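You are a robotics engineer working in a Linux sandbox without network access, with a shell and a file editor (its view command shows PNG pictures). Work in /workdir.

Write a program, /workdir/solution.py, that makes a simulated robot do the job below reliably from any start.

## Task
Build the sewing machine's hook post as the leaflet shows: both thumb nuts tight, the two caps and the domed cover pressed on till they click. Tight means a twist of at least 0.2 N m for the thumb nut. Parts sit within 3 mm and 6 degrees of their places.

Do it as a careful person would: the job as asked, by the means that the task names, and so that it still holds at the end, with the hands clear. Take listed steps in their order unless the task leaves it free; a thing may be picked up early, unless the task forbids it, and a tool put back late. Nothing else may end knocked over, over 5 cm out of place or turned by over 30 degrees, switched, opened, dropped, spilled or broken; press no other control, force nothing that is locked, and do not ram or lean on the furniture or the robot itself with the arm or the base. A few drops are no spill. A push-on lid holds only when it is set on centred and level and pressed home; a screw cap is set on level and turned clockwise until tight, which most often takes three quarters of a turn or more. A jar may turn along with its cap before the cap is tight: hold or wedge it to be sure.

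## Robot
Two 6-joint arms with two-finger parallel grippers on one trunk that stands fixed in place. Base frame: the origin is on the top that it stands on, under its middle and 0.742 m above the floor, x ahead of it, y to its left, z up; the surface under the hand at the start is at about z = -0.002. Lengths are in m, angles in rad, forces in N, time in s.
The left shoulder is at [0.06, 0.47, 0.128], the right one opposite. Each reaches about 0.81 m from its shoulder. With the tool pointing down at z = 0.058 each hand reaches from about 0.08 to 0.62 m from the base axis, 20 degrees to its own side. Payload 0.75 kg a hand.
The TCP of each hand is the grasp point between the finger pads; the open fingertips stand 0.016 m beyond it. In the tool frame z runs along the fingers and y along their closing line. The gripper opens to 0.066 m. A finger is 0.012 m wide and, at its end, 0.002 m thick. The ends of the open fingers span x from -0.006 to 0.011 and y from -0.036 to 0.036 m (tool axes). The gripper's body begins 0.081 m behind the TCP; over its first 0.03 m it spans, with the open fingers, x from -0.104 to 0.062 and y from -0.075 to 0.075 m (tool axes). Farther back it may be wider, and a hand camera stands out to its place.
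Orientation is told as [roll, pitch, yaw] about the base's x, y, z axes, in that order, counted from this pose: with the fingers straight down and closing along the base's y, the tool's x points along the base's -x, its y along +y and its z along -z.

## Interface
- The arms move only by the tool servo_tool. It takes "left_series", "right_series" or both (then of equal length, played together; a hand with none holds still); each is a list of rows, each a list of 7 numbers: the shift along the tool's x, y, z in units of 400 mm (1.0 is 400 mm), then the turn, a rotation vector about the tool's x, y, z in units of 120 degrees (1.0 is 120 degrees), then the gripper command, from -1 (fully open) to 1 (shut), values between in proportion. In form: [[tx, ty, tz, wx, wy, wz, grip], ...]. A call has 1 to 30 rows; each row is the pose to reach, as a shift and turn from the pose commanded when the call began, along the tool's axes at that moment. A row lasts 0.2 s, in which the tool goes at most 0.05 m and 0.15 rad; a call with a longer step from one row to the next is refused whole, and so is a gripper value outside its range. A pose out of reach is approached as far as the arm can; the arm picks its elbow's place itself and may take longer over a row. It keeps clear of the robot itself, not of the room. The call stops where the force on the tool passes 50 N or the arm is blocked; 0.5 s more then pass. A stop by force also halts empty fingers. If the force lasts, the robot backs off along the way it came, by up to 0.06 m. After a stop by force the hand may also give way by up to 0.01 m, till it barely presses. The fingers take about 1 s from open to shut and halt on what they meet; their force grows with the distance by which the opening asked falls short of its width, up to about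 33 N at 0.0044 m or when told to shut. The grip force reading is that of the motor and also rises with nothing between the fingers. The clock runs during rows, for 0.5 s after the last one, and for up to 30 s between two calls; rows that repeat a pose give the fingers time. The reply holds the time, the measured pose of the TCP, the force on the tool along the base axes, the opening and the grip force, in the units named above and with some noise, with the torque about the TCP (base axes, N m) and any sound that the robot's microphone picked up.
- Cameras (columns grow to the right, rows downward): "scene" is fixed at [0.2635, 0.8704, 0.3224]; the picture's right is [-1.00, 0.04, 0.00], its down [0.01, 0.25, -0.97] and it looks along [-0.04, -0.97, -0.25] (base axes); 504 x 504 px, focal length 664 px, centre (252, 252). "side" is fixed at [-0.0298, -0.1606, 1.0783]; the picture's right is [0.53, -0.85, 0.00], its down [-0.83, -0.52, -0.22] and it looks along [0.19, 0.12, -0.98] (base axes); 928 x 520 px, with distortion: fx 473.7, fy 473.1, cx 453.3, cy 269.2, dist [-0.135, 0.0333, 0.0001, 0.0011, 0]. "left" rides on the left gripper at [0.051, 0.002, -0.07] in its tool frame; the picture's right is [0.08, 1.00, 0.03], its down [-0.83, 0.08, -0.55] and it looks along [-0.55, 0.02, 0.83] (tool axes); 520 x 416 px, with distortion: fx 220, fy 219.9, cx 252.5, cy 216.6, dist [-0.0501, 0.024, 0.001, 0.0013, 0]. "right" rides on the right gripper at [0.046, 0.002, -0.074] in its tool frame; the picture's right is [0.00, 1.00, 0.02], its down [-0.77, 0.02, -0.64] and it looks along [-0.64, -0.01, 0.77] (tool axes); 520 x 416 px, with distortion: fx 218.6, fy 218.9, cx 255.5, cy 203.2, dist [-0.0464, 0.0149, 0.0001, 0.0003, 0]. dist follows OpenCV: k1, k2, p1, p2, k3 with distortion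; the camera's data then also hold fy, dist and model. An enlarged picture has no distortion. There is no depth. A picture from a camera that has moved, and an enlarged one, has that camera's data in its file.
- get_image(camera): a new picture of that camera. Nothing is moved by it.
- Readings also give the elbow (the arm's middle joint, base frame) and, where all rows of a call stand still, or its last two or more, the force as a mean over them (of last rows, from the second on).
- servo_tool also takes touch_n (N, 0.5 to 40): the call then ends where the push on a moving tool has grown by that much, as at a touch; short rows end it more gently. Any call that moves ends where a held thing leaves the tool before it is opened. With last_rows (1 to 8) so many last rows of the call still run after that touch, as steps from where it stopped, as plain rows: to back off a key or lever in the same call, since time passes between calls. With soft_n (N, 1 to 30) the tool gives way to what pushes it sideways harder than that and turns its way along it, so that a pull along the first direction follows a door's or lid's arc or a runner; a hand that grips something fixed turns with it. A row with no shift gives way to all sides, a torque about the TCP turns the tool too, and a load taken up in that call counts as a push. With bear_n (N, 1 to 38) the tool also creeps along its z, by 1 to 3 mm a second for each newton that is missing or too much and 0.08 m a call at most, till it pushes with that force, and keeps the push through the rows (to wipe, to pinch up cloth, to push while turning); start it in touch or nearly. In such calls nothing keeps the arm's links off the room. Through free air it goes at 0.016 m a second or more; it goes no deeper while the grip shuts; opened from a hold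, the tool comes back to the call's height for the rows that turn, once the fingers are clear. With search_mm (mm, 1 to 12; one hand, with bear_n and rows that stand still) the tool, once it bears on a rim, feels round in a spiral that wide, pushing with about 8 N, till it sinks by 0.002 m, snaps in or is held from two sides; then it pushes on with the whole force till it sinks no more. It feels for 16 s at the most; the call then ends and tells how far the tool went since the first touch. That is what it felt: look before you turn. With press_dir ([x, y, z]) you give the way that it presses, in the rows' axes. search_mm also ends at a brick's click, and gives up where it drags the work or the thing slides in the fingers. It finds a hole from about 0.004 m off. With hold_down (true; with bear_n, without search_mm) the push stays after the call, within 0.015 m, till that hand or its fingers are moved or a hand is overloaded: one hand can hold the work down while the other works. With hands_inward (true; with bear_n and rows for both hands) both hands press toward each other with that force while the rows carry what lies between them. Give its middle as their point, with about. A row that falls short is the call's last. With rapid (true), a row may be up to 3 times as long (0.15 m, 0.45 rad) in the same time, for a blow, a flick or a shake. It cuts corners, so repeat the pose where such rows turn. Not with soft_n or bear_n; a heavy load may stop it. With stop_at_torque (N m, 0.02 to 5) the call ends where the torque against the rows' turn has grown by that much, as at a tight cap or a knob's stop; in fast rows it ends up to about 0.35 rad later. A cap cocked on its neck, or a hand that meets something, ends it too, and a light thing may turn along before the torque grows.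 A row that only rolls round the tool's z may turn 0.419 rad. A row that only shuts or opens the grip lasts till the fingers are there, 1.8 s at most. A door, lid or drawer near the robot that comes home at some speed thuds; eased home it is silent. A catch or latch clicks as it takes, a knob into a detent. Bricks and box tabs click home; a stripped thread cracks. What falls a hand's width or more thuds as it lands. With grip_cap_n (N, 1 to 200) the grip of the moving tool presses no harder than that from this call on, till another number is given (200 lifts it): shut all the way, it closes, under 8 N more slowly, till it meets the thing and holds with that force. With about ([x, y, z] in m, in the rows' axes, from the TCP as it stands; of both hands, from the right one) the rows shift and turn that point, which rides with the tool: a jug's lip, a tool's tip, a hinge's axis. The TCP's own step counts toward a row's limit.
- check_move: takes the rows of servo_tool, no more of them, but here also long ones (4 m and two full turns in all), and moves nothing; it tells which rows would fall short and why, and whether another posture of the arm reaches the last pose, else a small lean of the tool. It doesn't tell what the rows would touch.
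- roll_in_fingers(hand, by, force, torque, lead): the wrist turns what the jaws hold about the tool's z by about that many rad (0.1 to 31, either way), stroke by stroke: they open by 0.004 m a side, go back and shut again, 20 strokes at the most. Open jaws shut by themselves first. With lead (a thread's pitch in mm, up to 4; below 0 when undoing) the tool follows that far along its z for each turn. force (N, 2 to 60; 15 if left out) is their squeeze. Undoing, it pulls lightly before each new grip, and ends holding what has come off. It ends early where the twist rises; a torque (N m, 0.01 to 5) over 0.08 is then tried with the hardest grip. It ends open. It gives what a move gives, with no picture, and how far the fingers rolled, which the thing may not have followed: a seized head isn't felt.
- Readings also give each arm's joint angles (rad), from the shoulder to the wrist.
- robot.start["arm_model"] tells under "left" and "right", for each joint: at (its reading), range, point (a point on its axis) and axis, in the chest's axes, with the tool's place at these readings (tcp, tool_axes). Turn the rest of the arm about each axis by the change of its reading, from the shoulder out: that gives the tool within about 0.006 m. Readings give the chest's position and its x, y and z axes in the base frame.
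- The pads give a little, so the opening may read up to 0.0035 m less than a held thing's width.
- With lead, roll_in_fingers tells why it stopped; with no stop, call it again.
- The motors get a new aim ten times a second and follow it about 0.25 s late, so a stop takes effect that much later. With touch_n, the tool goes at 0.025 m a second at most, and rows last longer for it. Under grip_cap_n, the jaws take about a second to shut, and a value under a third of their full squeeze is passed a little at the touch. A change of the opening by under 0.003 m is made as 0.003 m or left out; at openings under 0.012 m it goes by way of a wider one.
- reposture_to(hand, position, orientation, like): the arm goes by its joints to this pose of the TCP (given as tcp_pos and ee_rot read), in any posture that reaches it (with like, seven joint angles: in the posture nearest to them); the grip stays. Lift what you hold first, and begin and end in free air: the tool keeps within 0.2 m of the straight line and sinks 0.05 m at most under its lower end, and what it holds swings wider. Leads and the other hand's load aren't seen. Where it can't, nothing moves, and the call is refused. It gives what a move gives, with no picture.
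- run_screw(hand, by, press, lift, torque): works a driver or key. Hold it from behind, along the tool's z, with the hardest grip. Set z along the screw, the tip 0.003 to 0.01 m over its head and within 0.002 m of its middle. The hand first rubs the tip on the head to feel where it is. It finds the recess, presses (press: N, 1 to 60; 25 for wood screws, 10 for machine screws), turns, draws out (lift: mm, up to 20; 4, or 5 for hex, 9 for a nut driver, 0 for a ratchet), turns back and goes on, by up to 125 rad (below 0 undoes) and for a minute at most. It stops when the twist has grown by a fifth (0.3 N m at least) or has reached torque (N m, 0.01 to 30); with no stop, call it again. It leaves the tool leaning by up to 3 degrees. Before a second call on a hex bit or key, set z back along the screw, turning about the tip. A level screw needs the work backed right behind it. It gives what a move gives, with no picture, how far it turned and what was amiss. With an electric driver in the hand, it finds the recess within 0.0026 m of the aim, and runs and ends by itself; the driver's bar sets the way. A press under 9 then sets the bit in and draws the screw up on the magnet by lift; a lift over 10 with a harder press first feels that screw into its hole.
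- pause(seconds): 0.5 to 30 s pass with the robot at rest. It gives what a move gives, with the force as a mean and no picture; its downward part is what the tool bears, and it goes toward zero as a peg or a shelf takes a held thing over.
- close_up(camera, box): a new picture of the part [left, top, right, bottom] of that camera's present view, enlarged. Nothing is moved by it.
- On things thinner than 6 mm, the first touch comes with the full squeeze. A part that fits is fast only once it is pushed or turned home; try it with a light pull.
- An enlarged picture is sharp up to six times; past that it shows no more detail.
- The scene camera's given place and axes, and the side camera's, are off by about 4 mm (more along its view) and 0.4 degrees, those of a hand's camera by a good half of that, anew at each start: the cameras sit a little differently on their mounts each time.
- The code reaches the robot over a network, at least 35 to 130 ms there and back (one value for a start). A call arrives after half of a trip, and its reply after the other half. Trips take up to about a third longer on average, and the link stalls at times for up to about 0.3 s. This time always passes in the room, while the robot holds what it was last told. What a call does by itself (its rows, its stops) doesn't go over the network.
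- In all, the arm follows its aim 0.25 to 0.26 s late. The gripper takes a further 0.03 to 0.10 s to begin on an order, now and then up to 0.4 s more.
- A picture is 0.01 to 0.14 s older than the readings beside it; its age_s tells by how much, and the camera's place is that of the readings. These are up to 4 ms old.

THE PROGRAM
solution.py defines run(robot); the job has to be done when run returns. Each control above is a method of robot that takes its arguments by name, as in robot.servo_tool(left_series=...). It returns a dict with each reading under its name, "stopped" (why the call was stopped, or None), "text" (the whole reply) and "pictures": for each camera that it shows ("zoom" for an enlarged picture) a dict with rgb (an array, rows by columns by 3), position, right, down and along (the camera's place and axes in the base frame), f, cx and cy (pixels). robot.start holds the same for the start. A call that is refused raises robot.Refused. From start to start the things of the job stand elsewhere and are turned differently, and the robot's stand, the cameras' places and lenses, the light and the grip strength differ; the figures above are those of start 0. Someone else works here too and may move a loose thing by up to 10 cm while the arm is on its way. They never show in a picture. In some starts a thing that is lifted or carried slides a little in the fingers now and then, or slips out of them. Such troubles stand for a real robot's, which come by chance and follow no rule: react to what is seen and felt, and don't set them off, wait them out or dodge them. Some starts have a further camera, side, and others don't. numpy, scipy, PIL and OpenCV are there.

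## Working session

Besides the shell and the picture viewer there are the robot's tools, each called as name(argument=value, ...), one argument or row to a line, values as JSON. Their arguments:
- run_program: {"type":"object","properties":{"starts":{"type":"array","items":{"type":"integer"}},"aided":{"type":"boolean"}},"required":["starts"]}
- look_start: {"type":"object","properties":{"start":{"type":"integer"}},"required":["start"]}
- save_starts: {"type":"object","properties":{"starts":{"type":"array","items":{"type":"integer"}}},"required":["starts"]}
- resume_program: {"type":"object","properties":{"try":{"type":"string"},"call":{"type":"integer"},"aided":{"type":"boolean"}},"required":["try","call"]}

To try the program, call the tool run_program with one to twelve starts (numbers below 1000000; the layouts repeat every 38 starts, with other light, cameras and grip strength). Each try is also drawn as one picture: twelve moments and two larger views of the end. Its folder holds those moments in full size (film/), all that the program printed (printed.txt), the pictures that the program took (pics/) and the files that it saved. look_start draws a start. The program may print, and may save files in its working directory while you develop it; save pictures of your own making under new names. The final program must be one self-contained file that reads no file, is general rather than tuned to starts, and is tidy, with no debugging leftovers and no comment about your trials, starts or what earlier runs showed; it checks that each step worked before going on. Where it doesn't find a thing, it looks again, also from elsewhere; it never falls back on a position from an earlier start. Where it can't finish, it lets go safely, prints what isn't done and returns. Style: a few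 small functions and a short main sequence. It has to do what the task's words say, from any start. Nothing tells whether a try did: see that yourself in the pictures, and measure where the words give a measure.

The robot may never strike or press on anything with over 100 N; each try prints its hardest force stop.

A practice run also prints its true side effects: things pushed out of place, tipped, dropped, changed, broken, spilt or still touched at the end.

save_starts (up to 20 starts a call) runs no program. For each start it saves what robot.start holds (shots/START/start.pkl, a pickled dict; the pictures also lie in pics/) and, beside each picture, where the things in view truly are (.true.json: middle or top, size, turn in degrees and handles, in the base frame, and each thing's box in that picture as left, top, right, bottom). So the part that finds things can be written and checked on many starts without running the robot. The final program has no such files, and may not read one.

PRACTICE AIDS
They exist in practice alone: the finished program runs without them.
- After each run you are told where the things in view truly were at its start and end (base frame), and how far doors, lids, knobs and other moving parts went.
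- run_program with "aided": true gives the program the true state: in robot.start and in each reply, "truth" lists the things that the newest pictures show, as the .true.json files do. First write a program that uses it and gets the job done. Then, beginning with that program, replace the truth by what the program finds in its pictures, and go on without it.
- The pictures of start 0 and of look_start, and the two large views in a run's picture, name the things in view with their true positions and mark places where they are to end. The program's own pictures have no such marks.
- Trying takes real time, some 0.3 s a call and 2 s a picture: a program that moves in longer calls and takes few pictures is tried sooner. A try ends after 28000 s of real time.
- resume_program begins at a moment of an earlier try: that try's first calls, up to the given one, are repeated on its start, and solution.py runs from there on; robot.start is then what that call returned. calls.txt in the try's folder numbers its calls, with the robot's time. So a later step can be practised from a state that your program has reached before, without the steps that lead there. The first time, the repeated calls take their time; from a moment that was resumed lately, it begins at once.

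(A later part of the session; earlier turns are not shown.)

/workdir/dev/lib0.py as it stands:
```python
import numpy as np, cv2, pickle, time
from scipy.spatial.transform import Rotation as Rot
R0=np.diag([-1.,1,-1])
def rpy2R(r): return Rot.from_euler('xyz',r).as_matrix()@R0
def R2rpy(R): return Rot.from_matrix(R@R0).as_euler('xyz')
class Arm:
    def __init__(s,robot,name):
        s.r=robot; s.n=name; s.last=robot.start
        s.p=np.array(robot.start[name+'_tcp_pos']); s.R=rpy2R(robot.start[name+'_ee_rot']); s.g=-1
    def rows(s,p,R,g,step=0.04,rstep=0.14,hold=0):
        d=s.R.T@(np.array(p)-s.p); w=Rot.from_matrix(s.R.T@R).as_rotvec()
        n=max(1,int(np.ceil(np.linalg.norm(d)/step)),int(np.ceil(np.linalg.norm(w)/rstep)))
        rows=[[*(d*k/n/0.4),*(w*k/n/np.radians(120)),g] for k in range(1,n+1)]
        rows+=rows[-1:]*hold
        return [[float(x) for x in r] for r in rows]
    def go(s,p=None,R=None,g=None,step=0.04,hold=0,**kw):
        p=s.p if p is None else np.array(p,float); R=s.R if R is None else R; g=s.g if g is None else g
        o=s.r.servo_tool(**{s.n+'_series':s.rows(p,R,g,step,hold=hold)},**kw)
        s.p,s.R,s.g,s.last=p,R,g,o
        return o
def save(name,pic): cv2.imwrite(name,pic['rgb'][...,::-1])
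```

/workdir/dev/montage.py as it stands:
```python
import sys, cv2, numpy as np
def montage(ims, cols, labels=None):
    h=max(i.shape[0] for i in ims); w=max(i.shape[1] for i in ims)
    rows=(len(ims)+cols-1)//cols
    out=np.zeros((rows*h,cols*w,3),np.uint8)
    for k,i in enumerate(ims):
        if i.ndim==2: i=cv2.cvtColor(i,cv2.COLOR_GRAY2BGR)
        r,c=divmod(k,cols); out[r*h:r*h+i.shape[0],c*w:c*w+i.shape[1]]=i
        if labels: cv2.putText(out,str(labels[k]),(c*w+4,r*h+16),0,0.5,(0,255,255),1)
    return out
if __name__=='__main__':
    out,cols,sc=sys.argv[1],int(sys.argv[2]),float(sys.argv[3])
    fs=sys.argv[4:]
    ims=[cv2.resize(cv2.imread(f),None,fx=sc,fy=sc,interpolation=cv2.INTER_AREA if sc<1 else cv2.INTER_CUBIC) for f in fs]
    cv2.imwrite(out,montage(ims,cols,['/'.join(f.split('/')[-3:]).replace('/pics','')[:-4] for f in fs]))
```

run_program(
  starts=[0],
  aided=true,
)

```text
start 0: the program ran to its end; ended at 1 s after 7 calls; force stops 0; side effects: none; picture: runs/003_start0/film.png
truly, at the start (base frame, m): flanged bush middle [0.319, 0.371, 0.012], turned -135.0 degrees; short feed shaft middle [0.317, 0.261, 0.077], turned -124.0 degrees; flanged bush middle [0.316, -0.022, 0.012], turned -38.0 degrees; long hook shaft middle [0.339, 0.179, 0.086], turned -115.0 degrees; post column middle [0.214, -0.253, 0.059], turned 119.0 degrees; head plate middle [0.034, -0.309, 0.014], turned 133.0 degrees; ball bearing middle [0.166, -0.337, 0.001], turned 112.0 degrees; rotary hook middle [0.25, 0.337, 0.012], turned 116.0 degrees; green bobbin middle [0.096, -0.176, 0.004], turned -76.0 degrees; feed wheel middle [0.367, -0.179, 0.018], turned 24.0 degrees; thumb nut middle [0.313, 0.049, 0.011], turned -97.0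 degrees; thumb nut middle [0.194, -0.116, 0.011], turned 141.0 degrees; bobbin cap middle [0.217, -0.387, 0.003], turned 130.0 degrees; needle plate cap middle [0.202, 0.131, 0.005], turned -174.0 degrees; domed cover middle [0.1, 0.12, 0.02], turned 92.0 degrees; leaflet middle [0.526, 0.011, 0.124], turned -77.0 degrees
truly, at the end (base frame, m): flanged bush middle [0.319, 0.371, 0.012], turned -135.0 degrees; short feed shaft middle [0.317, 0.261, 0.077], turned -124.0 degrees; flanged bush middle [0.316, -0.022, 0.012], turned -38.0 degrees; long hook shaft middle [0.339, 0.179, 0.086], turned -115.0 degrees; post column middle [0.214, -0.253, 0.059], turned 119.0 degrees; head plate middle [0.034, -0.309, 0.014], turned 133.0 degrees; ball bearing middle [0.166, -0.337, 0.001], turned 112.0 degrees; rotary hook middle [0.25, 0.337, 0.012], turned 116.0 degrees; green bobbin middle [0.096, -0.176, 0.004], turned -76.0 degrees; feed wheel middle [0.367, -0.179, 0.018], turned 24.0 degrees; thumb nut middle [0.313, 0.049, 0.011], turned -97.0 degrees; thumb nut middle [0.194, -0.116, 0.011], turned 141.0 degrees; bobbin cap middle [0.217, -0.387, 0.003], turned 130.0 degrees; needle plate cap middle [0.202, 0.131, 0.005], turned -174.0 degrees; domed cover middle [0.1, 0.12, 0.02], turned 92.0 degrees; slotted block middle [0.368, -0.181, 0.005], turned -156.0 degrees
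{'name': 'thumb nut', 'centre': [0.313, 0.049, 0.011], 'size': [0.029, 0.029, 0.027], 'yaw': -97.0, 'tilt': 0, 'foot_top_z': [-0.002, 0.024]}, {'name': 'thumb nut', 'centre': [0.194, -0.116, 0.011], 'size': [0.029, 0.029, 0.027], 'yaw': 141.0, 'tilt': 0, 'foot_top_z': [-0.002, 0.024]}, {'name': 'bobbin cap', 'centre': [0.217, -0.387, 0.003], 'size': [0.029, 0.029, 0.01], 'yaw': 130.0, 'tilt': 0, 'foot_top_z': [-0.002, 0.007]}, {'name': 'needle plate cap', 'centre': [0.202, 0.131, 0.005], 'size': [0.028, 0.038, 0.015], 'yaw': -174.0, 'tilt': 0, 'foot_top_z': [-0.002, 0.013]}, {'name': 'domed cover', 'centre': [0.1, 0.12, 0.02], 'size': [0.044, 0.044, 0.056], 'yaw': 92.0, 'tilt': 90, 'foot_top_z': [-0.002, 0.042]}, {'name': 'slotted block', 'centre': [0.368, -0.181, 0.005], 'size': [0.064, 0.053, 0.015], 'yaw': -156.0, 'tilt': 0, 'foot_top_z': [-0.002, 0.013]}]
0.39569926261901855 taken
0.3027942180633545 1.95 times; it has an f, cx and cy of its own {'position': array([0.2636, 0.0432, 0.3507]), 'right': array([-0.1677,  0.9855, -0.0281]), 'down': array([0.7262, 0.1428, 0.6725]), 'along': array([ 0.6667,  0.0924, -0.7396]), 'f': 428.0, 'cx': 246.2, 'cy': 434.0, 'age_s': 0.028, 'rgb': (417, 520, 3)}
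0.5856990814208984 6.62 times; it has an f, cx and cy of its own {'position': array([0.2636, 0.0431, 0.3507]), 'right': array([-0.168 ,  0.9854, -0.0282]), 'down': array([0.7258, 0.1431, 0.6728]), 'along': array([ 0.667 ,  0.0926, -0.7393]), 'f': 1455.6, 'cx': 413.8, 'cy': 1131.5, 'age_s': 0.032, 'rgb': (417, 520, 3)}
0.8841662406921387 0.98 times; it has an f, cx and cy of its own {'position': array([0.2636, 0.0431, 0.3507]), 'right': array([-0.1682,  0.9854, -0.0283]), 'down': array([0.7256, 0.1432, 0.673 ]), 'along': array([ 0.6672,  0.0927, -0.7392]), 'f': 214.9, 'cx': 254.0, 'cy': 217.9, 'age_s': 0.036, 'rgb': (417, 520, 3)}
1.2028563022613525 2.52 times; it has an f, cx and cy of its own {'position': array([0.2635, 0.8704, 0.3224]), 'right': array([-0.9993,  0.0373,  0.    ]), 'down': array([ 0.0095,  0.2541, -0.9671]), 'along': array([-0.0361, -0.9664, -0.2543]), 'f': 1672.0, 'cx': 257.0, 'cy': 257.0, 'age_s': 0.072, 'rgb': (504, 504, 3)}
1.863133192062378 5.13 times; it has an f, cx and cy of its own {'position': array([-0.0298, -0.1606,  1.0783]), 'right': array([ 0.5292, -0.8485,  0.    ]), 'down': array([-0.8278, -0.5163, -0.2193]), 'along': array([ 0.1861,  0.116 , -0.9757]), 'f': 2430.2, 'cx': 325.3, 'cy': 358.9, 'age_s': 0.077, 'rgb': (518, 928, 3)}
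```

```bash
cd /workdir; ls -R runs/003_start0; cut -c1-700 runs/003_start0/printed.txt | head -30; cat runs/003_start0/calls.txt | cut -c1-300; python3 dev/montage.py tmp/m1.png 3 1 runs/003_start0/{a,b,c,d,e}.png
```

```text
runs/003_start0:
a.png
b.png
c.png
calls.txt
d.png
e.png
f.png
film
film.png
pics
printed.txt
solution.py

runs/003_start0/film:
00_0s.png
01_0s.png
02_0s.png
03_0s.png
04_0s.png
05_0s.png
06_1s.png
07_1s.png
08_1s.png
09_1s.png
10_1s.png
11_1s.png

runs/003_start0/pics:
000_left.json
000_left.png
000_right.json
000_right.png
000_scene.json
000_scene.png
000_side.json
000_side.png
002_left.json
002_left.png
003_zoom.json
003_zoom.png
004_zoom.json
004_zoom.png
005_zoom.json
005_zoom.png
006_zoom.json
006_zoom.png
007_zoom.json
007_zoom.png
['Refused', 'start']
0.45952391624450684 time_s: 1.0
left_tcp_pos: [0.3232, 0.0462, 0.2867]
left_ee_rot: [0.012, -0.148, 0.087]
left_force: [-4.8, 8.2, -4.6]
left_ft_torque: [-0.23, -0.08, -0.06]
left_width: 0.0659
left_grip_force: 0.0
left_joint angles: [1.072, 0.682, 0.0, 0.321, -0.162, 2.084, 1.075]
left_elbow: [0.173, 0.263, 0.323]
left hand out of reach, approached as far as the arm can: row 2 (row 2: joint 5 at its end (1 is at the shoulder); short by 0.008 m and 0.017 rad)
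right_tcp_pos: [0.3651, -0.3073, 0.2489]
right_ee_rot: [-0.009, 0.009, 0.0]
right_force: [2.6, 1.5, 1.5]
right_ft_torque: [-0.06, 0.24, -0.01]
right_width: 0.0659
right_grip_force: 0.1
right_joint angles: [0.492, -0.035, 0.0, 1.545, -0.003, 1.646, 0.49]
right_elbow: [0.1029, -0.447, 0.4301]
left joints allow a turn about the tool's z of: [4.014, -1.92]
chest position: [-0.0, -0.0001, 0.128]
chest axes: [[1.0, 0.0, 0.0], [0.0, 1.0, 0.0], [0.0, 0.0, 1.0]] ['stopped', 'text', 'time_s', 'left_tcp_pos', 'left_ee_rot', 'left_force', 'left_ft_torque', 'left_width', 'left_grip_force', 'left_joint angles', 'left_elbow', 'left hand out of reach, approached as far as the arm can', 'right_tcp_pos', 'right_ee_rot', 'right_force', 'right_ft_torque', 'right_width', 'right_grip_force', 'right_joint angles', 'right_elbow', "left joints allow a turn about the tool's z of", 'chest position', 'chest axes', 'truth', 'pictures'] []
[{'name': 'flanged bush', 'centre': [0.319, 0.371, 0.012], 'size': [0.025, 0.025, 0.029], 'yaw': -135.0, 'tilt': 0, 'foot_top_z': [-0.002, 0.026]}, {'name': 'short feed shaft', 'centre': [0.317, 0.261, 0.077], 'size': [0.029, 0.029, 0.145], 'yaw': -124.0, 'tilt': 0, 'foot_top_z': [0.004, 0.149]}, {'name': 'flanged bush', 'centre': [0.316, -0.022, 0.012], 'size': [0.025, 0.025, 0.029], 'yaw': -38.0, 'tilt': 0, 'foot_top_z': [-0.002, 0.026]}, {'name': 'long hook shaft', 'centre': [0.339, 0.179, 0.086], 'size': [0.029, 0.029, 0.165], 'yaw': -115.0, 'tilt': 0, 'foot_top_z': [0.004, 0.169]}, {'name': 'post column', 'centre': [0.214, -0.253, 0.059], 'size': [0.207, 0.045, 0.123], 'yaw': 119.0, 'ti
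0.39569926261901855 taken
0.3027942180633545 1.95 times; it has an f, cx and cy of its own {'position': array([0.2636, 0.0432, 0.3507]), 'right': array([-0.1677,  0.9855, -0.0281]), 'down': array([0.7262, 0.1428, 0.6725]), 'along': array([ 0.6667,  0.0924, -0.7396]), 'f': 428.0, 'cx': 246.2, 'cy': 434.0, 'age_s': 0.028, 'rgb': (417, 520, 3)}
0.5856990814208984 6.62 times; it has an f, cx and cy of its own {'position': array([0.2636, 0.0431, 0.3507]), 'right': array([-0.168 ,  0.9854, -0.0282]), 'down': array([0.7258, 0.1431, 0.6728]), 'along': array([ 0.667 ,  0.0926, -0.7393]), 'f': 1455.6, 'cx': 413.8, 'cy': 1131.5, 'age_s': 0.032, 'rgb': (417, 520, 3)}
0.8841662406921387 0.98 times; it has an f, cx and cy of its own {'position': array([0.2636, 0.0431, 0.3507]), 'right': array([-0.1682,  0.9854, -0.0283]), 'down': array([0.7256, 0.1432, 0.673 ]), 'along': array([ 0.6672,  0.0927, -0.7392]), 'f': 214.9, 'cx': 254.0, 'cy': 217.9, 'age_s': 0.036, 'rgb': (417, 520, 3)}
1.2028563022613525 2.52 times; it has an f, cx and cy of its own {'position': array([0.2635, 0.8704, 0.3224]), 'right': array([-0.9993,  0.0373,  0.    ]), 'down': array([ 0.0095,  0.2541, -0.9671]), 'along': array([-0.0361, -0.9664, -0.2543]), 'f': 1672.0, 'cx': 257.0, 'cy': 257.0, 'age_s': 0.072, 'rgb': (504, 504, 3)}
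1.863133192062378 5.13 times; it has an f, cx and cy of its own {'position': array([-0.0298, -0.1606,  1.0783]), 'right': array([ 0.5292, -0.8485,  0.    ]), 'down': array([-0.8278, -0.5163, -0.2193]), 'along': array([ 0.1861,  0.116 , -0.9757]), 'f': 2430.2, 'cx': 325.3, 'cy': 358.9, 'age_s': 0.077, 'rgb': (518, 928, 3)}
1 1.0 s servo_tool
2 1.0 s get_image
3 1.1 s close_up
4 1.2 s close_up
5 1.2 s close_up
6 1.3 s close_up
7 1.4 s close_up
```

View /workdir/tmp/m1.png

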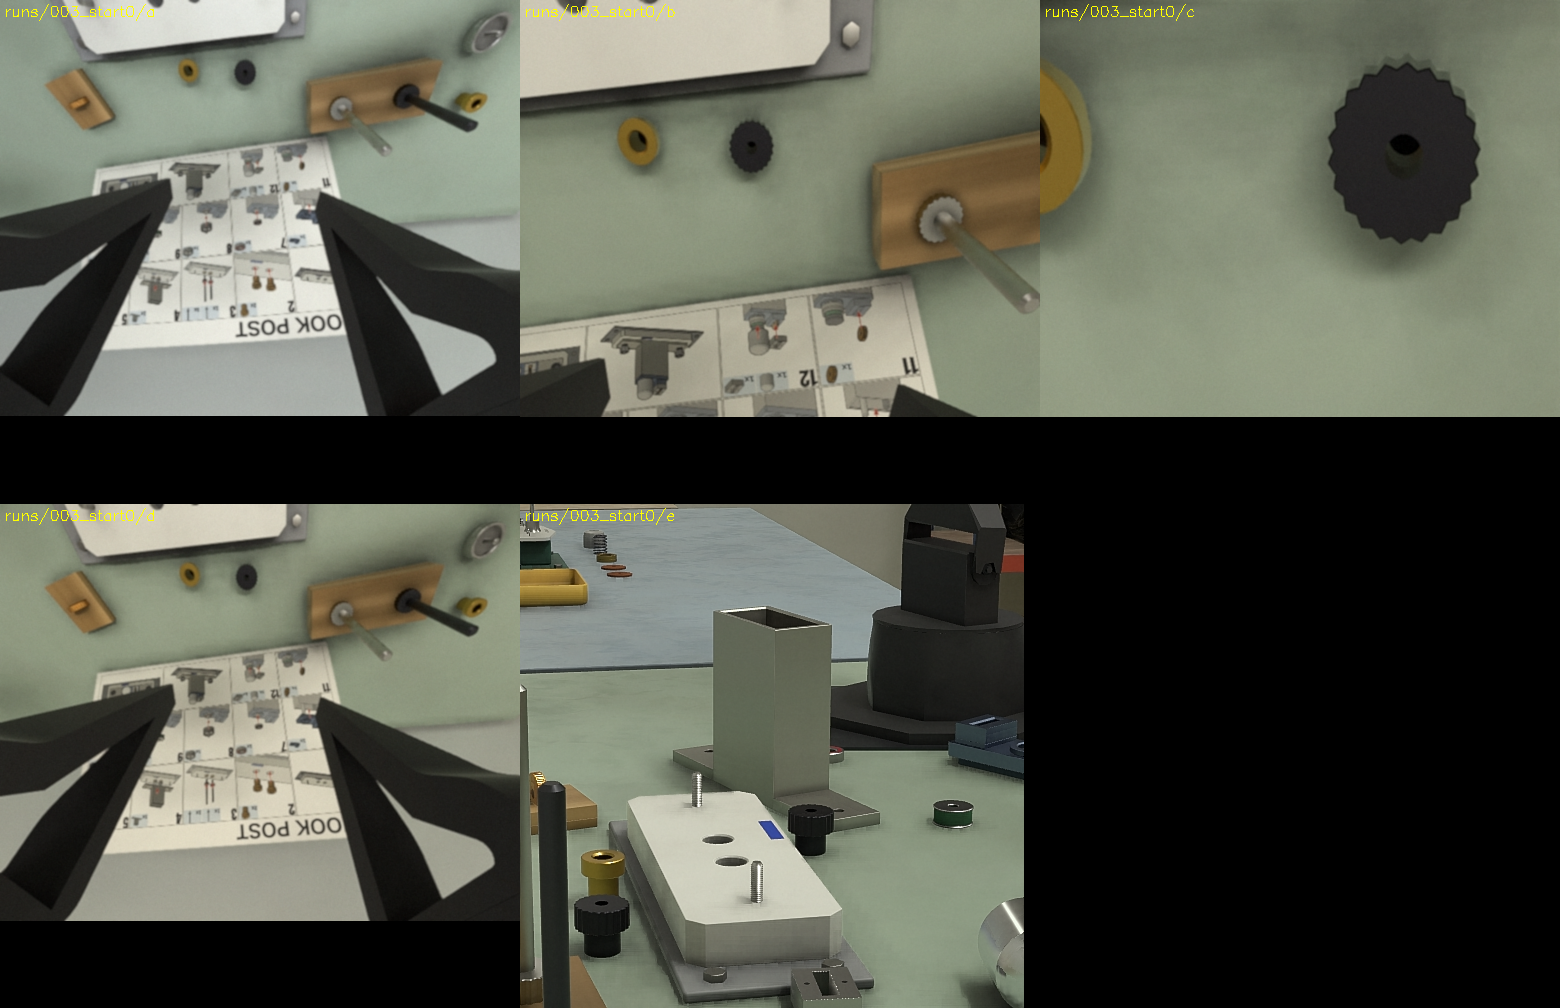

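```bash
cd /workdir; cat >> dev/lib0.py <<'E'
def project(pic,P):
    P=np.atleast_2d(np.array(P,float))-pic['position']
    z=P@pic['along']; x=P@pic['right']/z; y=P@pic['down']/z
    if 'dist' in pic:
        k1,k2,p1,p2,k3=pic['dist']; r=x*x+y*y; k=1+k1*r+k2*r*r+k3*r**3
        x,y=x*k+2*p1*x*y+p2*(r+2*x*x),y*k+p1*(r+2*y*y)+2*p2*x*y
    return np.c_[x*pic['f']+pic['cx'],y*pic.get('fy',pic['f'])+pic['cy']]
E
cat dev/lib0.py > solution.py; cat >> solution.py <<'E'
def run(robot):
    L=Arm(robot,'left'); R=Arm(robot,'right')
    L.go([0.36,0.5,0.28],rpy2R([0,0,0])); R.go([0.36,-0.5,0.28],rpy2R([0,0,0]))
    out=[]
    for cam in ['scene','side']:
        o=robot.get_image(camera=cam); pic=o['pictures'][cam]; H,W=pic['rgb'].shape[:2]
        out.append((cam,'full',pic))
        T=[(t['name'],t['centre']) for t in robot.start['truth'] if t['name']!='leaflet']
        for y in np.linspace(-.2,.2,4):
            for x,z in [(0.49,0.05),(0.56,0.18)]: T.append(('leaf',[x,y,z]))
        for n,c in T:
            u,v=project(pic,c)[0]
            if W/12<u<W*11/12 and H/12<v<H*11/12:
                z=robot.close_up(camera=cam,box=[int(u-W/14),int(v-H/14),int(u+W/14),int(v+H/14)])['pictures']['zoom']
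                out.append((cam,n,z))
    pickle.dump((out,robot.start['truth']),open('z.pkl','wb'))
E
```

```text
(no output)
```

run_program(
  starts=[2,4,6,8],
  aided=true,
)

```text
start 2: the program ran to its end; ended at 10 s after 52 calls; force stops 0; side effects: none; picture: runs/004_start2/film.png
truly, at the start (base frame, m): flanged bush middle [0.438, 0.053, 0.01], turned 22.0 degrees; short feed shaft middle [0.456, -0.299, 0.069], turned -13.0 degrees; flanged bush middle [0.211, 0.356, 0.01], turned -82.0 degrees; long hook shaft middle [0.493, -0.368, 0.078], turned 168.0 degrees; post column middle [0.463, 0.406, 0.053], turned -101.0 degrees; head plate middle [0.333, -0.081, 0.012], turned -72.0 degrees; ball bearing middle [0.441, -0.113, 0.0], turned -117.0 degrees; rotary hook middle [0.265, 0.515, 0.01], turned -96.0 degrees; green bobbin middle [0.337, 0.554, 0.002], turned -157.0 degrees; feed wheel middle [0.359, 0.281, 0.015], turned 88.0 degrees; thumb nut middle [0.232, 0.26, 0.009], turned 66.0 degrees; thumb nut middle [0.331, 0.404, 0.009], turned -1.0 degrees; bobbin cap middle [0.169, -0.208, 0.001], turned -92.0 degrees; needle plate cap middle [0.457, 0.124, 0.004], turned 60.0 degrees; domed cover middle [0.259, 0.002, 0.017], turned -137.0 degrees; slotted block middle [0.36, 0.28, 0.004], turned -92.0 degrees
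truly, at the end (base frame, m): flanged bush middle [0.438, 0.053, 0.01], turned 22.0 degrees; short feed shaft middle [0.456, -0.299, 0.069], turned -13.0 degrees; flanged bush middle [0.211, 0.356, 0.01], turned -82.0 degrees; long hook shaft middle [0.493, -0.368, 0.078], turned 168.0 degrees; post column middle [0.463, 0.406, 0.053], turned -101.0 degrees; head plate middle [0.333, -0.081, 0.012], turned -72.0 degrees; ball bearing middle [0.441, -0.113, 0.0], turned -117.0 degrees; rotary hook middle [0.265, 0.515, 0.01], turned -96.0 degrees; green bobbin middle [0.337, 0.554, 0.002], turned -157.0 degrees; feed wheel middle [0.359, 0.281, 0.015], turned 88.0 degrees; thumb nut middle [0.232, 0.26, 0.009], turned 66.0 degrees; thumb nut middle [0.331, 0.404, 0.009], turned -1.0 degrees; bobbin cap middle [0.169, -0.208, 0.001], turned -92.0 degrees; needle plate cap middle [0.457, 0.124, 0.004], turned 60.0 degrees; domed cover middle [0.259, 0.002, 0.017], turned -137.0 degrees; shaft block middle [0.474, -0.334, 0.012], turned 118.0 degrees

start 4: the program ran to its end; ended at 8 s after 45 calls; force stops 0; side effects: none; picture: runs/004_start4/film.png
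truly, at the start (base frame, m): flanged bush middle [0.358, 0.288, 0.008], turned -118.0 degrees; short feed shaft middle [0.306, 0.22, 0.073], turned 4.0 degrees; flanged bush middle [0.337, -0.256, 0.008], turned 6.0 degrees; long hook shaft middle [0.289, 0.304, 0.083], turned 137.0 degrees; post column middle [0.452, -0.351, 0.056], turned -173.0 degrees; head plate middle [-0.052, -0.194, 0.01], turned -26.0 degrees; ball bearing middle [0.351, -0.127, -0.002], turned -151.0 degrees; rotary hook middle [0.14, -0.05, 0.008], turned -180.0 degrees; green bobbin middle [0.037, 0.072, 0.0], turned 92.0 degrees; feed wheel middle [0.22, 0.128, 0.014], turned -88.0 degrees; thumb nut middle [0.161, 0.035, 0.007], turned 54.0 degrees; thumb nut middle [0.408, -0.034, 0.007], turned 64.0 degrees; bobbin cap middle [0.192, -0.215, -0.001], turned -74.0 degrees; needle plate cap middle [0.407, -0.146, 0.002], turned -161.0 degrees; domed cover middle [0.115, -0.206, 0.016], turned -145.0 degrees; leaflet middle [0.524, 0.032, 0.12], turned -80.0 degrees
truly, at the end (base frame, m): flanged bush middle [0.358, 0.288, 0.008], turned -118.0 degrees; short feed shaft middle [0.306, 0.22, 0.073], turned 4.0 degrees; flanged bush middle [0.337, -0.256, 0.008], turned 6.0 degrees; long hook shaft middle [0.289, 0.304, 0.083], turned 137.0 degrees; post column middle [0.452, -0.351, 0.056], turned -173.0 degrees; head plate middle [-0.052, -0.194, 0.01], turned -26.0 degrees; ball bearing middle [0.351, -0.127, -0.002], turned -151.0 degrees; rotary hook middle [0.14, -0.05, 0.008], turned -180.0 degrees; green bobbin middle [0.037, 0.072, 0.0], turned 92.0 degrees; feed wheel middle [0.22, 0.128, 0.014], turned -88.0 degrees; thumb nut middle [0.161, 0.035, 0.007], turned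 54.0 degrees; thumb nut middle [0.408, -0.034, 0.007], turned 64.0 degrees; bobbin cap middle [0.192, -0.215, -0.001], turned -74.0 degrees; needle plate cap middle [0.407, -0.146, 0.002], turned -161.0 degrees; domed cover middle [0.115, -0.206, 0.016], turned -145.0 degrees; shaft block middle [0.298, 0.262, 0.01], turned -79.0 degrees

start 6: the program ran to its end; ended at 8 s after 45 calls; force stops 0; side effects: none; picture: runs/004_start6/film.png
truly, at the start (base frame, m): flanged bush middle [0.198, 0.105, 0.005], turned -167.0 degrees; short feed shaft middle [0.417, -0.274, 0.065], turned -140.0 degrees; flanged bush middle [0.179, -0.016, 0.005], turned -178.0 degrees; long hook shaft middle [0.339, -0.269, 0.074], turned 166.0 degrees; post column middle [0.366, 0.26, 0.049], turned -98.0 degrees; head plate middle [0.174, -0.283, 0.007], turned 22.0 degrees; ball bearing middle [0.361, -0.128, -0.005], turned 24.0 degrees; rotary hook middle [0.096, -0.291, 0.005], turned -53.0 degrees; green bobbin middle [0.245, 0.52, -0.003], turned -177.0 degrees; feed wheel middle [0.183, 0.267, 0.01], turned 78.0 degrees; thumb nut middle [0.27, 0.428, 0.004], turned 33.0 degrees; thumb nut middle [0.064, 0.213, 0.004], turned 55.0 degrees; bobbin cap middle [0.323, -0.011, -0.004], turned 150.0 degrees; needle plate cap middle [-0.047, -0.095, -0.001], turned -116.0 degrees; domed cover middle [0.113, -0.008, 0.013], turned -26.0 degrees; leaflet middle [0.529, 0.088, 0.13], turned -92.0 degrees
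truly, at the end (base frame, m): flanged bush middle [0.198, 0.105, 0.005], turned -167.0 degrees; short feed shaft middle [0.417, -0.274, 0.065], turned -140.0 degrees; flanged bush middle [0.179, -0.016, 0.005], turned -178.0 degrees; long hook shaft middle [0.339, -0.269, 0.074], turned 166.0 degrees; post column middle [0.366, 0.26, 0.049], turned -98.0 degrees; head plate middle [0.174, -0.283, 0.007], turned 22.0 degrees; ball bearing middle [0.361, -0.128, -0.005], turned 24.0 degrees; rotary hook middle [0.096, -0.291, 0.005], turned -53.0 degrees; green bobbin middle [0.245, 0.52, -0.003], turned -177.0 degrees; feed wheel middle [0.183, 0.267, 0.01], turned 78.0 degrees; thumb nut middle [0.27, 0.428, 0.004], turned 33.0 degrees; thumb nut middle [0.064, 0.213, 0.004], turned 55.0 degrees; bobbin cap middle [0.323, -0.011, -0.004], turned 150.0 degrees; needle plate cap middle [-0.047, -0.095, -0.001], turned -116.0 degrees; domed cover middle [0.113, -0.008, 0.013], turned -26.0 degrees; shaft block middle [0.378, -0.272, 0.007], turned -3.0 degrees

start 8: the program ran to its end; ended at 8 s after 49 calls; force stops 0; side effects: none; picture: runs/004_start8/film.png
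truly, at the start (base frame, m): flanged bush middle [0.103, 0.344, 0.012], turned -138.0 degrees; short feed shaft middle [0.394, -0.469, 0.077], turned -104.0 degrees; flanged bush middle [0.348, -0.032, 0.012], turned -117.0 degrees; long hook shaft middle [0.386, -0.384, 0.087], turned -154.0 degrees; post column middle [0.36, 0.23, 0.059], turned 109.0 degrees; head plate middle [0.119, -0.231, 0.014], turned 2.0 degrees; ball bearing middle [0.274, -0.411, 0.002], turned -133.0 degrees; rotary hook middle [0.336, -0.115, 0.012], turned -105.0 degrees; green bobbin middle [0.126, -0.059, 0.004], turned 32.0 degrees; feed wheel middle [0.259, 0.134, 0.018], turned 97.0 degrees; thumb nut middle [0.178, -0.305, 0.011], turned -16.0 degrees; thumb nut middle [0.076, 0.202, 0.011], turned 86.0 degrees; bobbin cap middle [0.199, -0.086, 0.003], turned -94.0 degrees; needle plate cap middle [0.295, -0.367, 0.006], turned -8.0 degrees; domed cover middle [0.276, -0.279, 0.02], turned 64.0 degrees; shaft block middle [0.39, -0.427, 0.014], turned 96.0 degrees
truly, at the end (base frame, m): flanged bush middle [0.103, 0.344, 0.012], turned -138.0 degrees; short feed shaft middle [0.394, -0.469, 0.077], turned -104.0 degrees; flanged bush middle [0.348, -0.032, 0.012], turned -117.0 degrees; long hook shaft middle [0.386, -0.384, 0.087], turned -154.0 degrees; post column middle [0.36, 0.23, 0.059], turned 109.0 degrees; head plate middle [0.119, -0.231, 0.014], turned 2.0 degrees; ball bearing middle [0.274, -0.411, 0.002], turned -133.0 degrees; rotary hook middle [0.336, -0.115, 0.012], turned -105.0 degrees; green bobbin middle [0.126, -0.059, 0.004], turned 32.0 degrees; feed wheel middle [0.259, 0.134, 0.018], turned 97.0 degrees; thumb nut middle [0.178, -0.305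, 0.011], turned -16.0 degrees; thumb nut middle [0.076, 0.202, 0.011], turned 86.0 degrees; bobbin cap middle [0.199, -0.086, 0.003], turned -94.0 degrees; needle plate cap middle [0.295, -0.367, 0.006], turned -8.0 degrees; domed cover middle [0.276, -0.279, 0.02], turned 64.0 degrees; shaft block middle [0.39, -0.427, 0.014], turned 96.0 degrees
```

```bash
cd /workdir; cat > dev/stitch.py <<'E'
import pickle,cv2,numpy as np,sys
def stitch(s,cam,K=6):
    out,_=pickle.load(open(f'runs/004_start{s}/z.pkl','rb'))
    full=[p for c,n,p in out if c==cam and n=='full'][0]
    H,W=full['rgb'].shape[:2]
    f=full['f']*K; cx=full['cx']*K+300; cy=full['cy']*K+300
    big=np.zeros((H*K+600,W*K+600,3),np.uint8)
    for c,n,p in out:
        if c==cam and n=='leaf':
            a=f/p['f']; M=np.array([[a,0,cx-a*p['cx']],[0,a,cy-a*p['cy']]])
            cv2.warpAffine(p['rgb'],M,big.shape[1::-1],big,borderMode=cv2.BORDER_TRANSPARENT,flags=cv2.INTER_CUBIC)
    ys,xs=np.nonzero(big.sum(2)); return big[ys.min():ys.max(),xs.min():xs.max(),::-1]
for s in [2,4,6,8]:
    for cam in ['scene','side']:
        try:
            im=stitch(s,cam); cv2.imwrite(f'tmp/leaf{s}{cam}.png',im); print(s,cam,im.shape)
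        except Exception as e: print(s,cam,e)
E
python3 dev/stitch.py
```

```text
2 scene (941, 1415, 3)
2 side (1457, 2151, 3)
4 scene (832, 587, 3)
4 side (1501, 2156, 3)
6 scene (959, 1320, 3)
6 side (750, 2263, 3)
8 scene (990, 1427, 3)
8 side (907, 2212, 3)
```

View /workdir/tmp/leaf6scene.png

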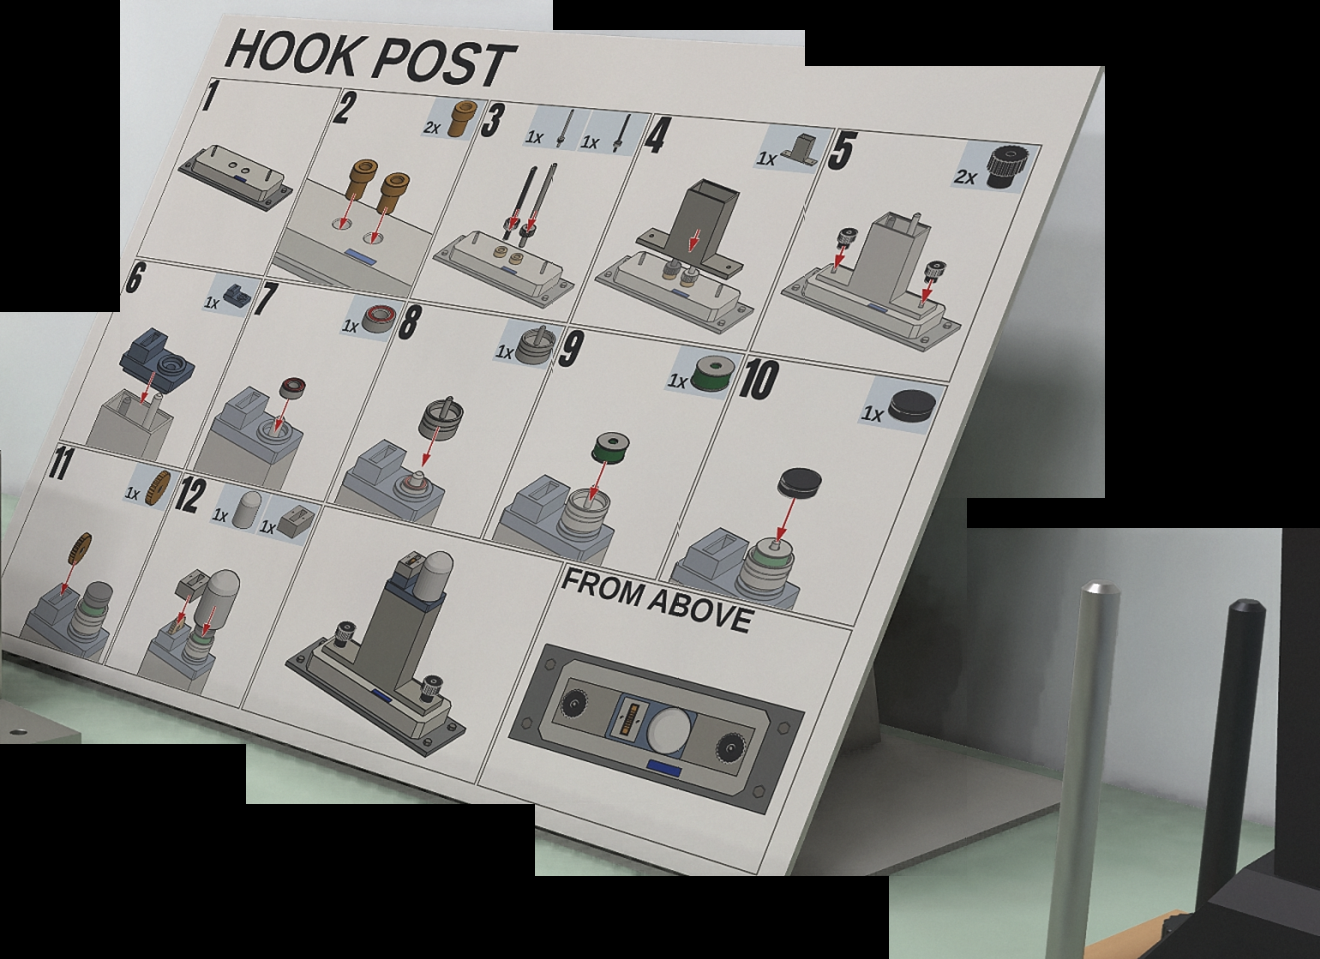

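View /workdir/tmp/leaf4side.png

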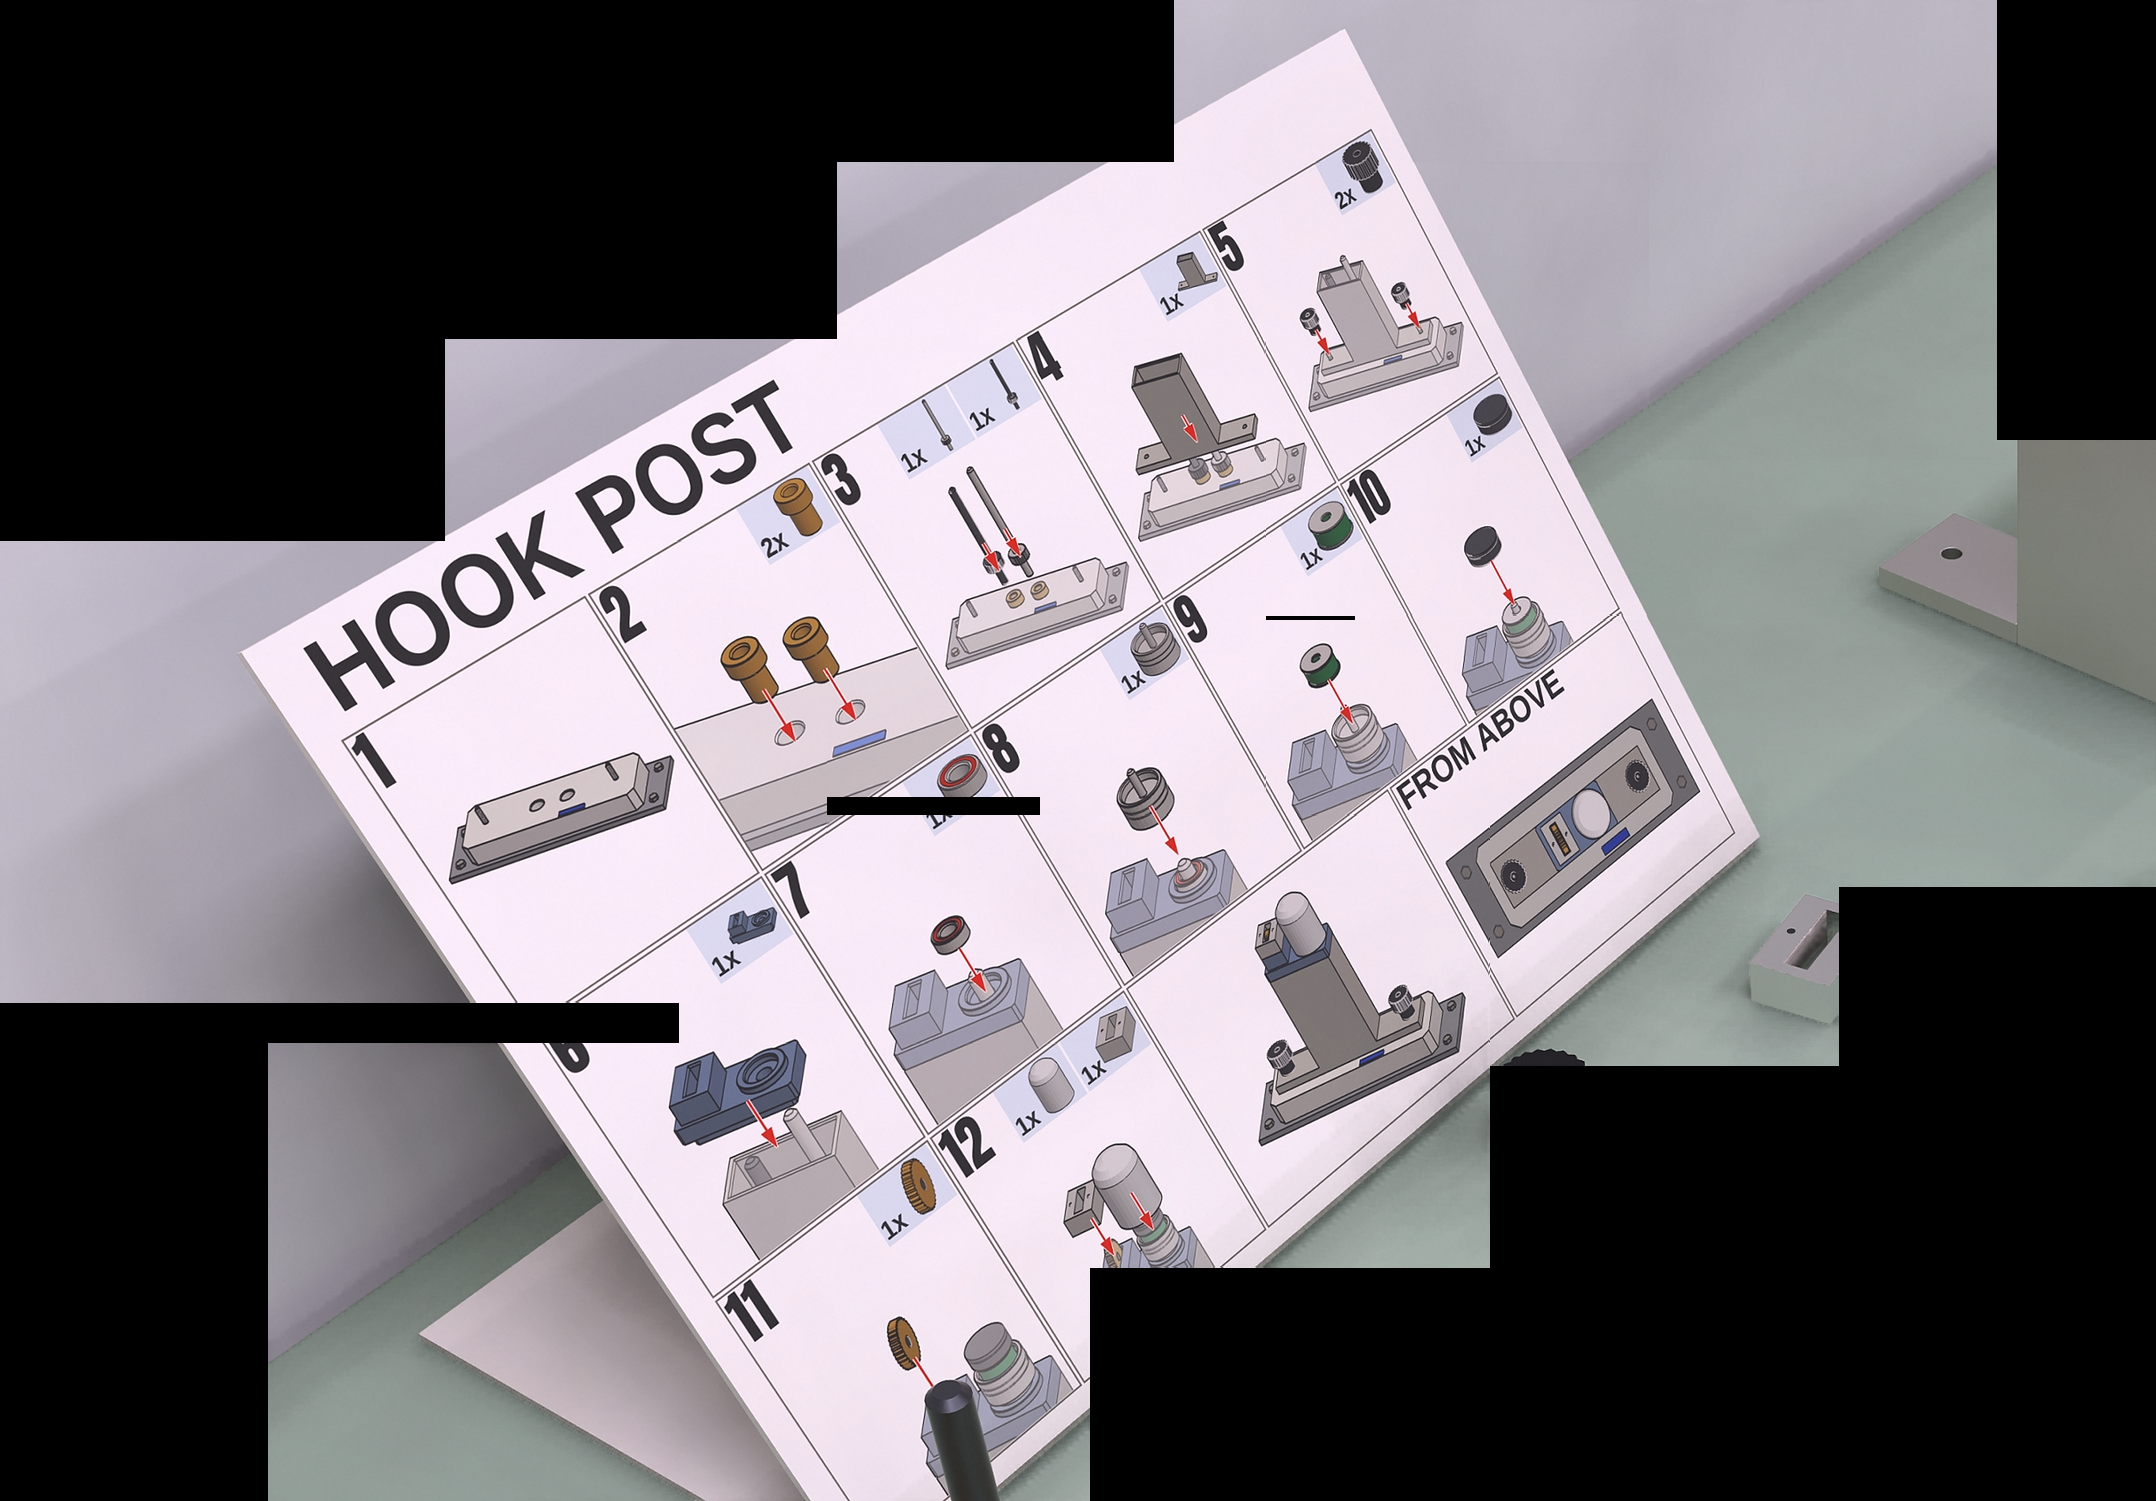

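```bash
cd /workdir; cat > dev/parts_m.py <<'E'
import pickle,cv2,numpy as np,sys
sys.path.insert(0,'dev')
from montage import montage
from lib0 import project
names=sys.argv[2:]
ims=[]
for name in names:
    row=[]
    for s in [4,6,8,2]:
        out,tr=pickle.load(open(f'runs/004_start{s}/z.pkl','rb'))
        for c,n,p in out:
            if n==name:
                ts=[t for t in tr if t['name']==n]
                H,W=p['rgb'].shape[:2]
                t=min(ts,key=lambda t:np.linalg.norm(project(p,t['centre'])[0]-[W/2,H/2]))
                u,v=project(p,t['centre'])[0]; d=(np.array(t['centre'])-p['position'])@p['along']
                r=(np.linalg.norm(t['size'])/2+0.012)*p['f']/d
                M=np.array([[150/r,0,150-150/r*u],[0,150/r,150-150/r*v]])
                im=cv2.warpAffine(p['rgb'][...,::-1],M,(300,300),flags=cv2.INTER_CUBIC)
                row.append((r,(255*(im/255.)**0.7).astype(np.uint8)))
    row.sort(key=lambda x:-x[0]); row=[x[1] for x in row[:6]]
    row+=[np.zeros((300,300,3),np.uint8)]*(6-len(row)); ims+=row
cv2.imwrite(sys.argv[1],montage(ims,6))
E
python3 dev/parts_m.py tmp/m1.png "head plate" "ball bearing" "rotary hook" "green bobbin" "bobbin cap"; python3 dev/parts_m.py tmp/m2.png "feed wheel" "needle plate cap" "domed cover" "thumb nut" "flanged bush"
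```

```text
(no output)
```

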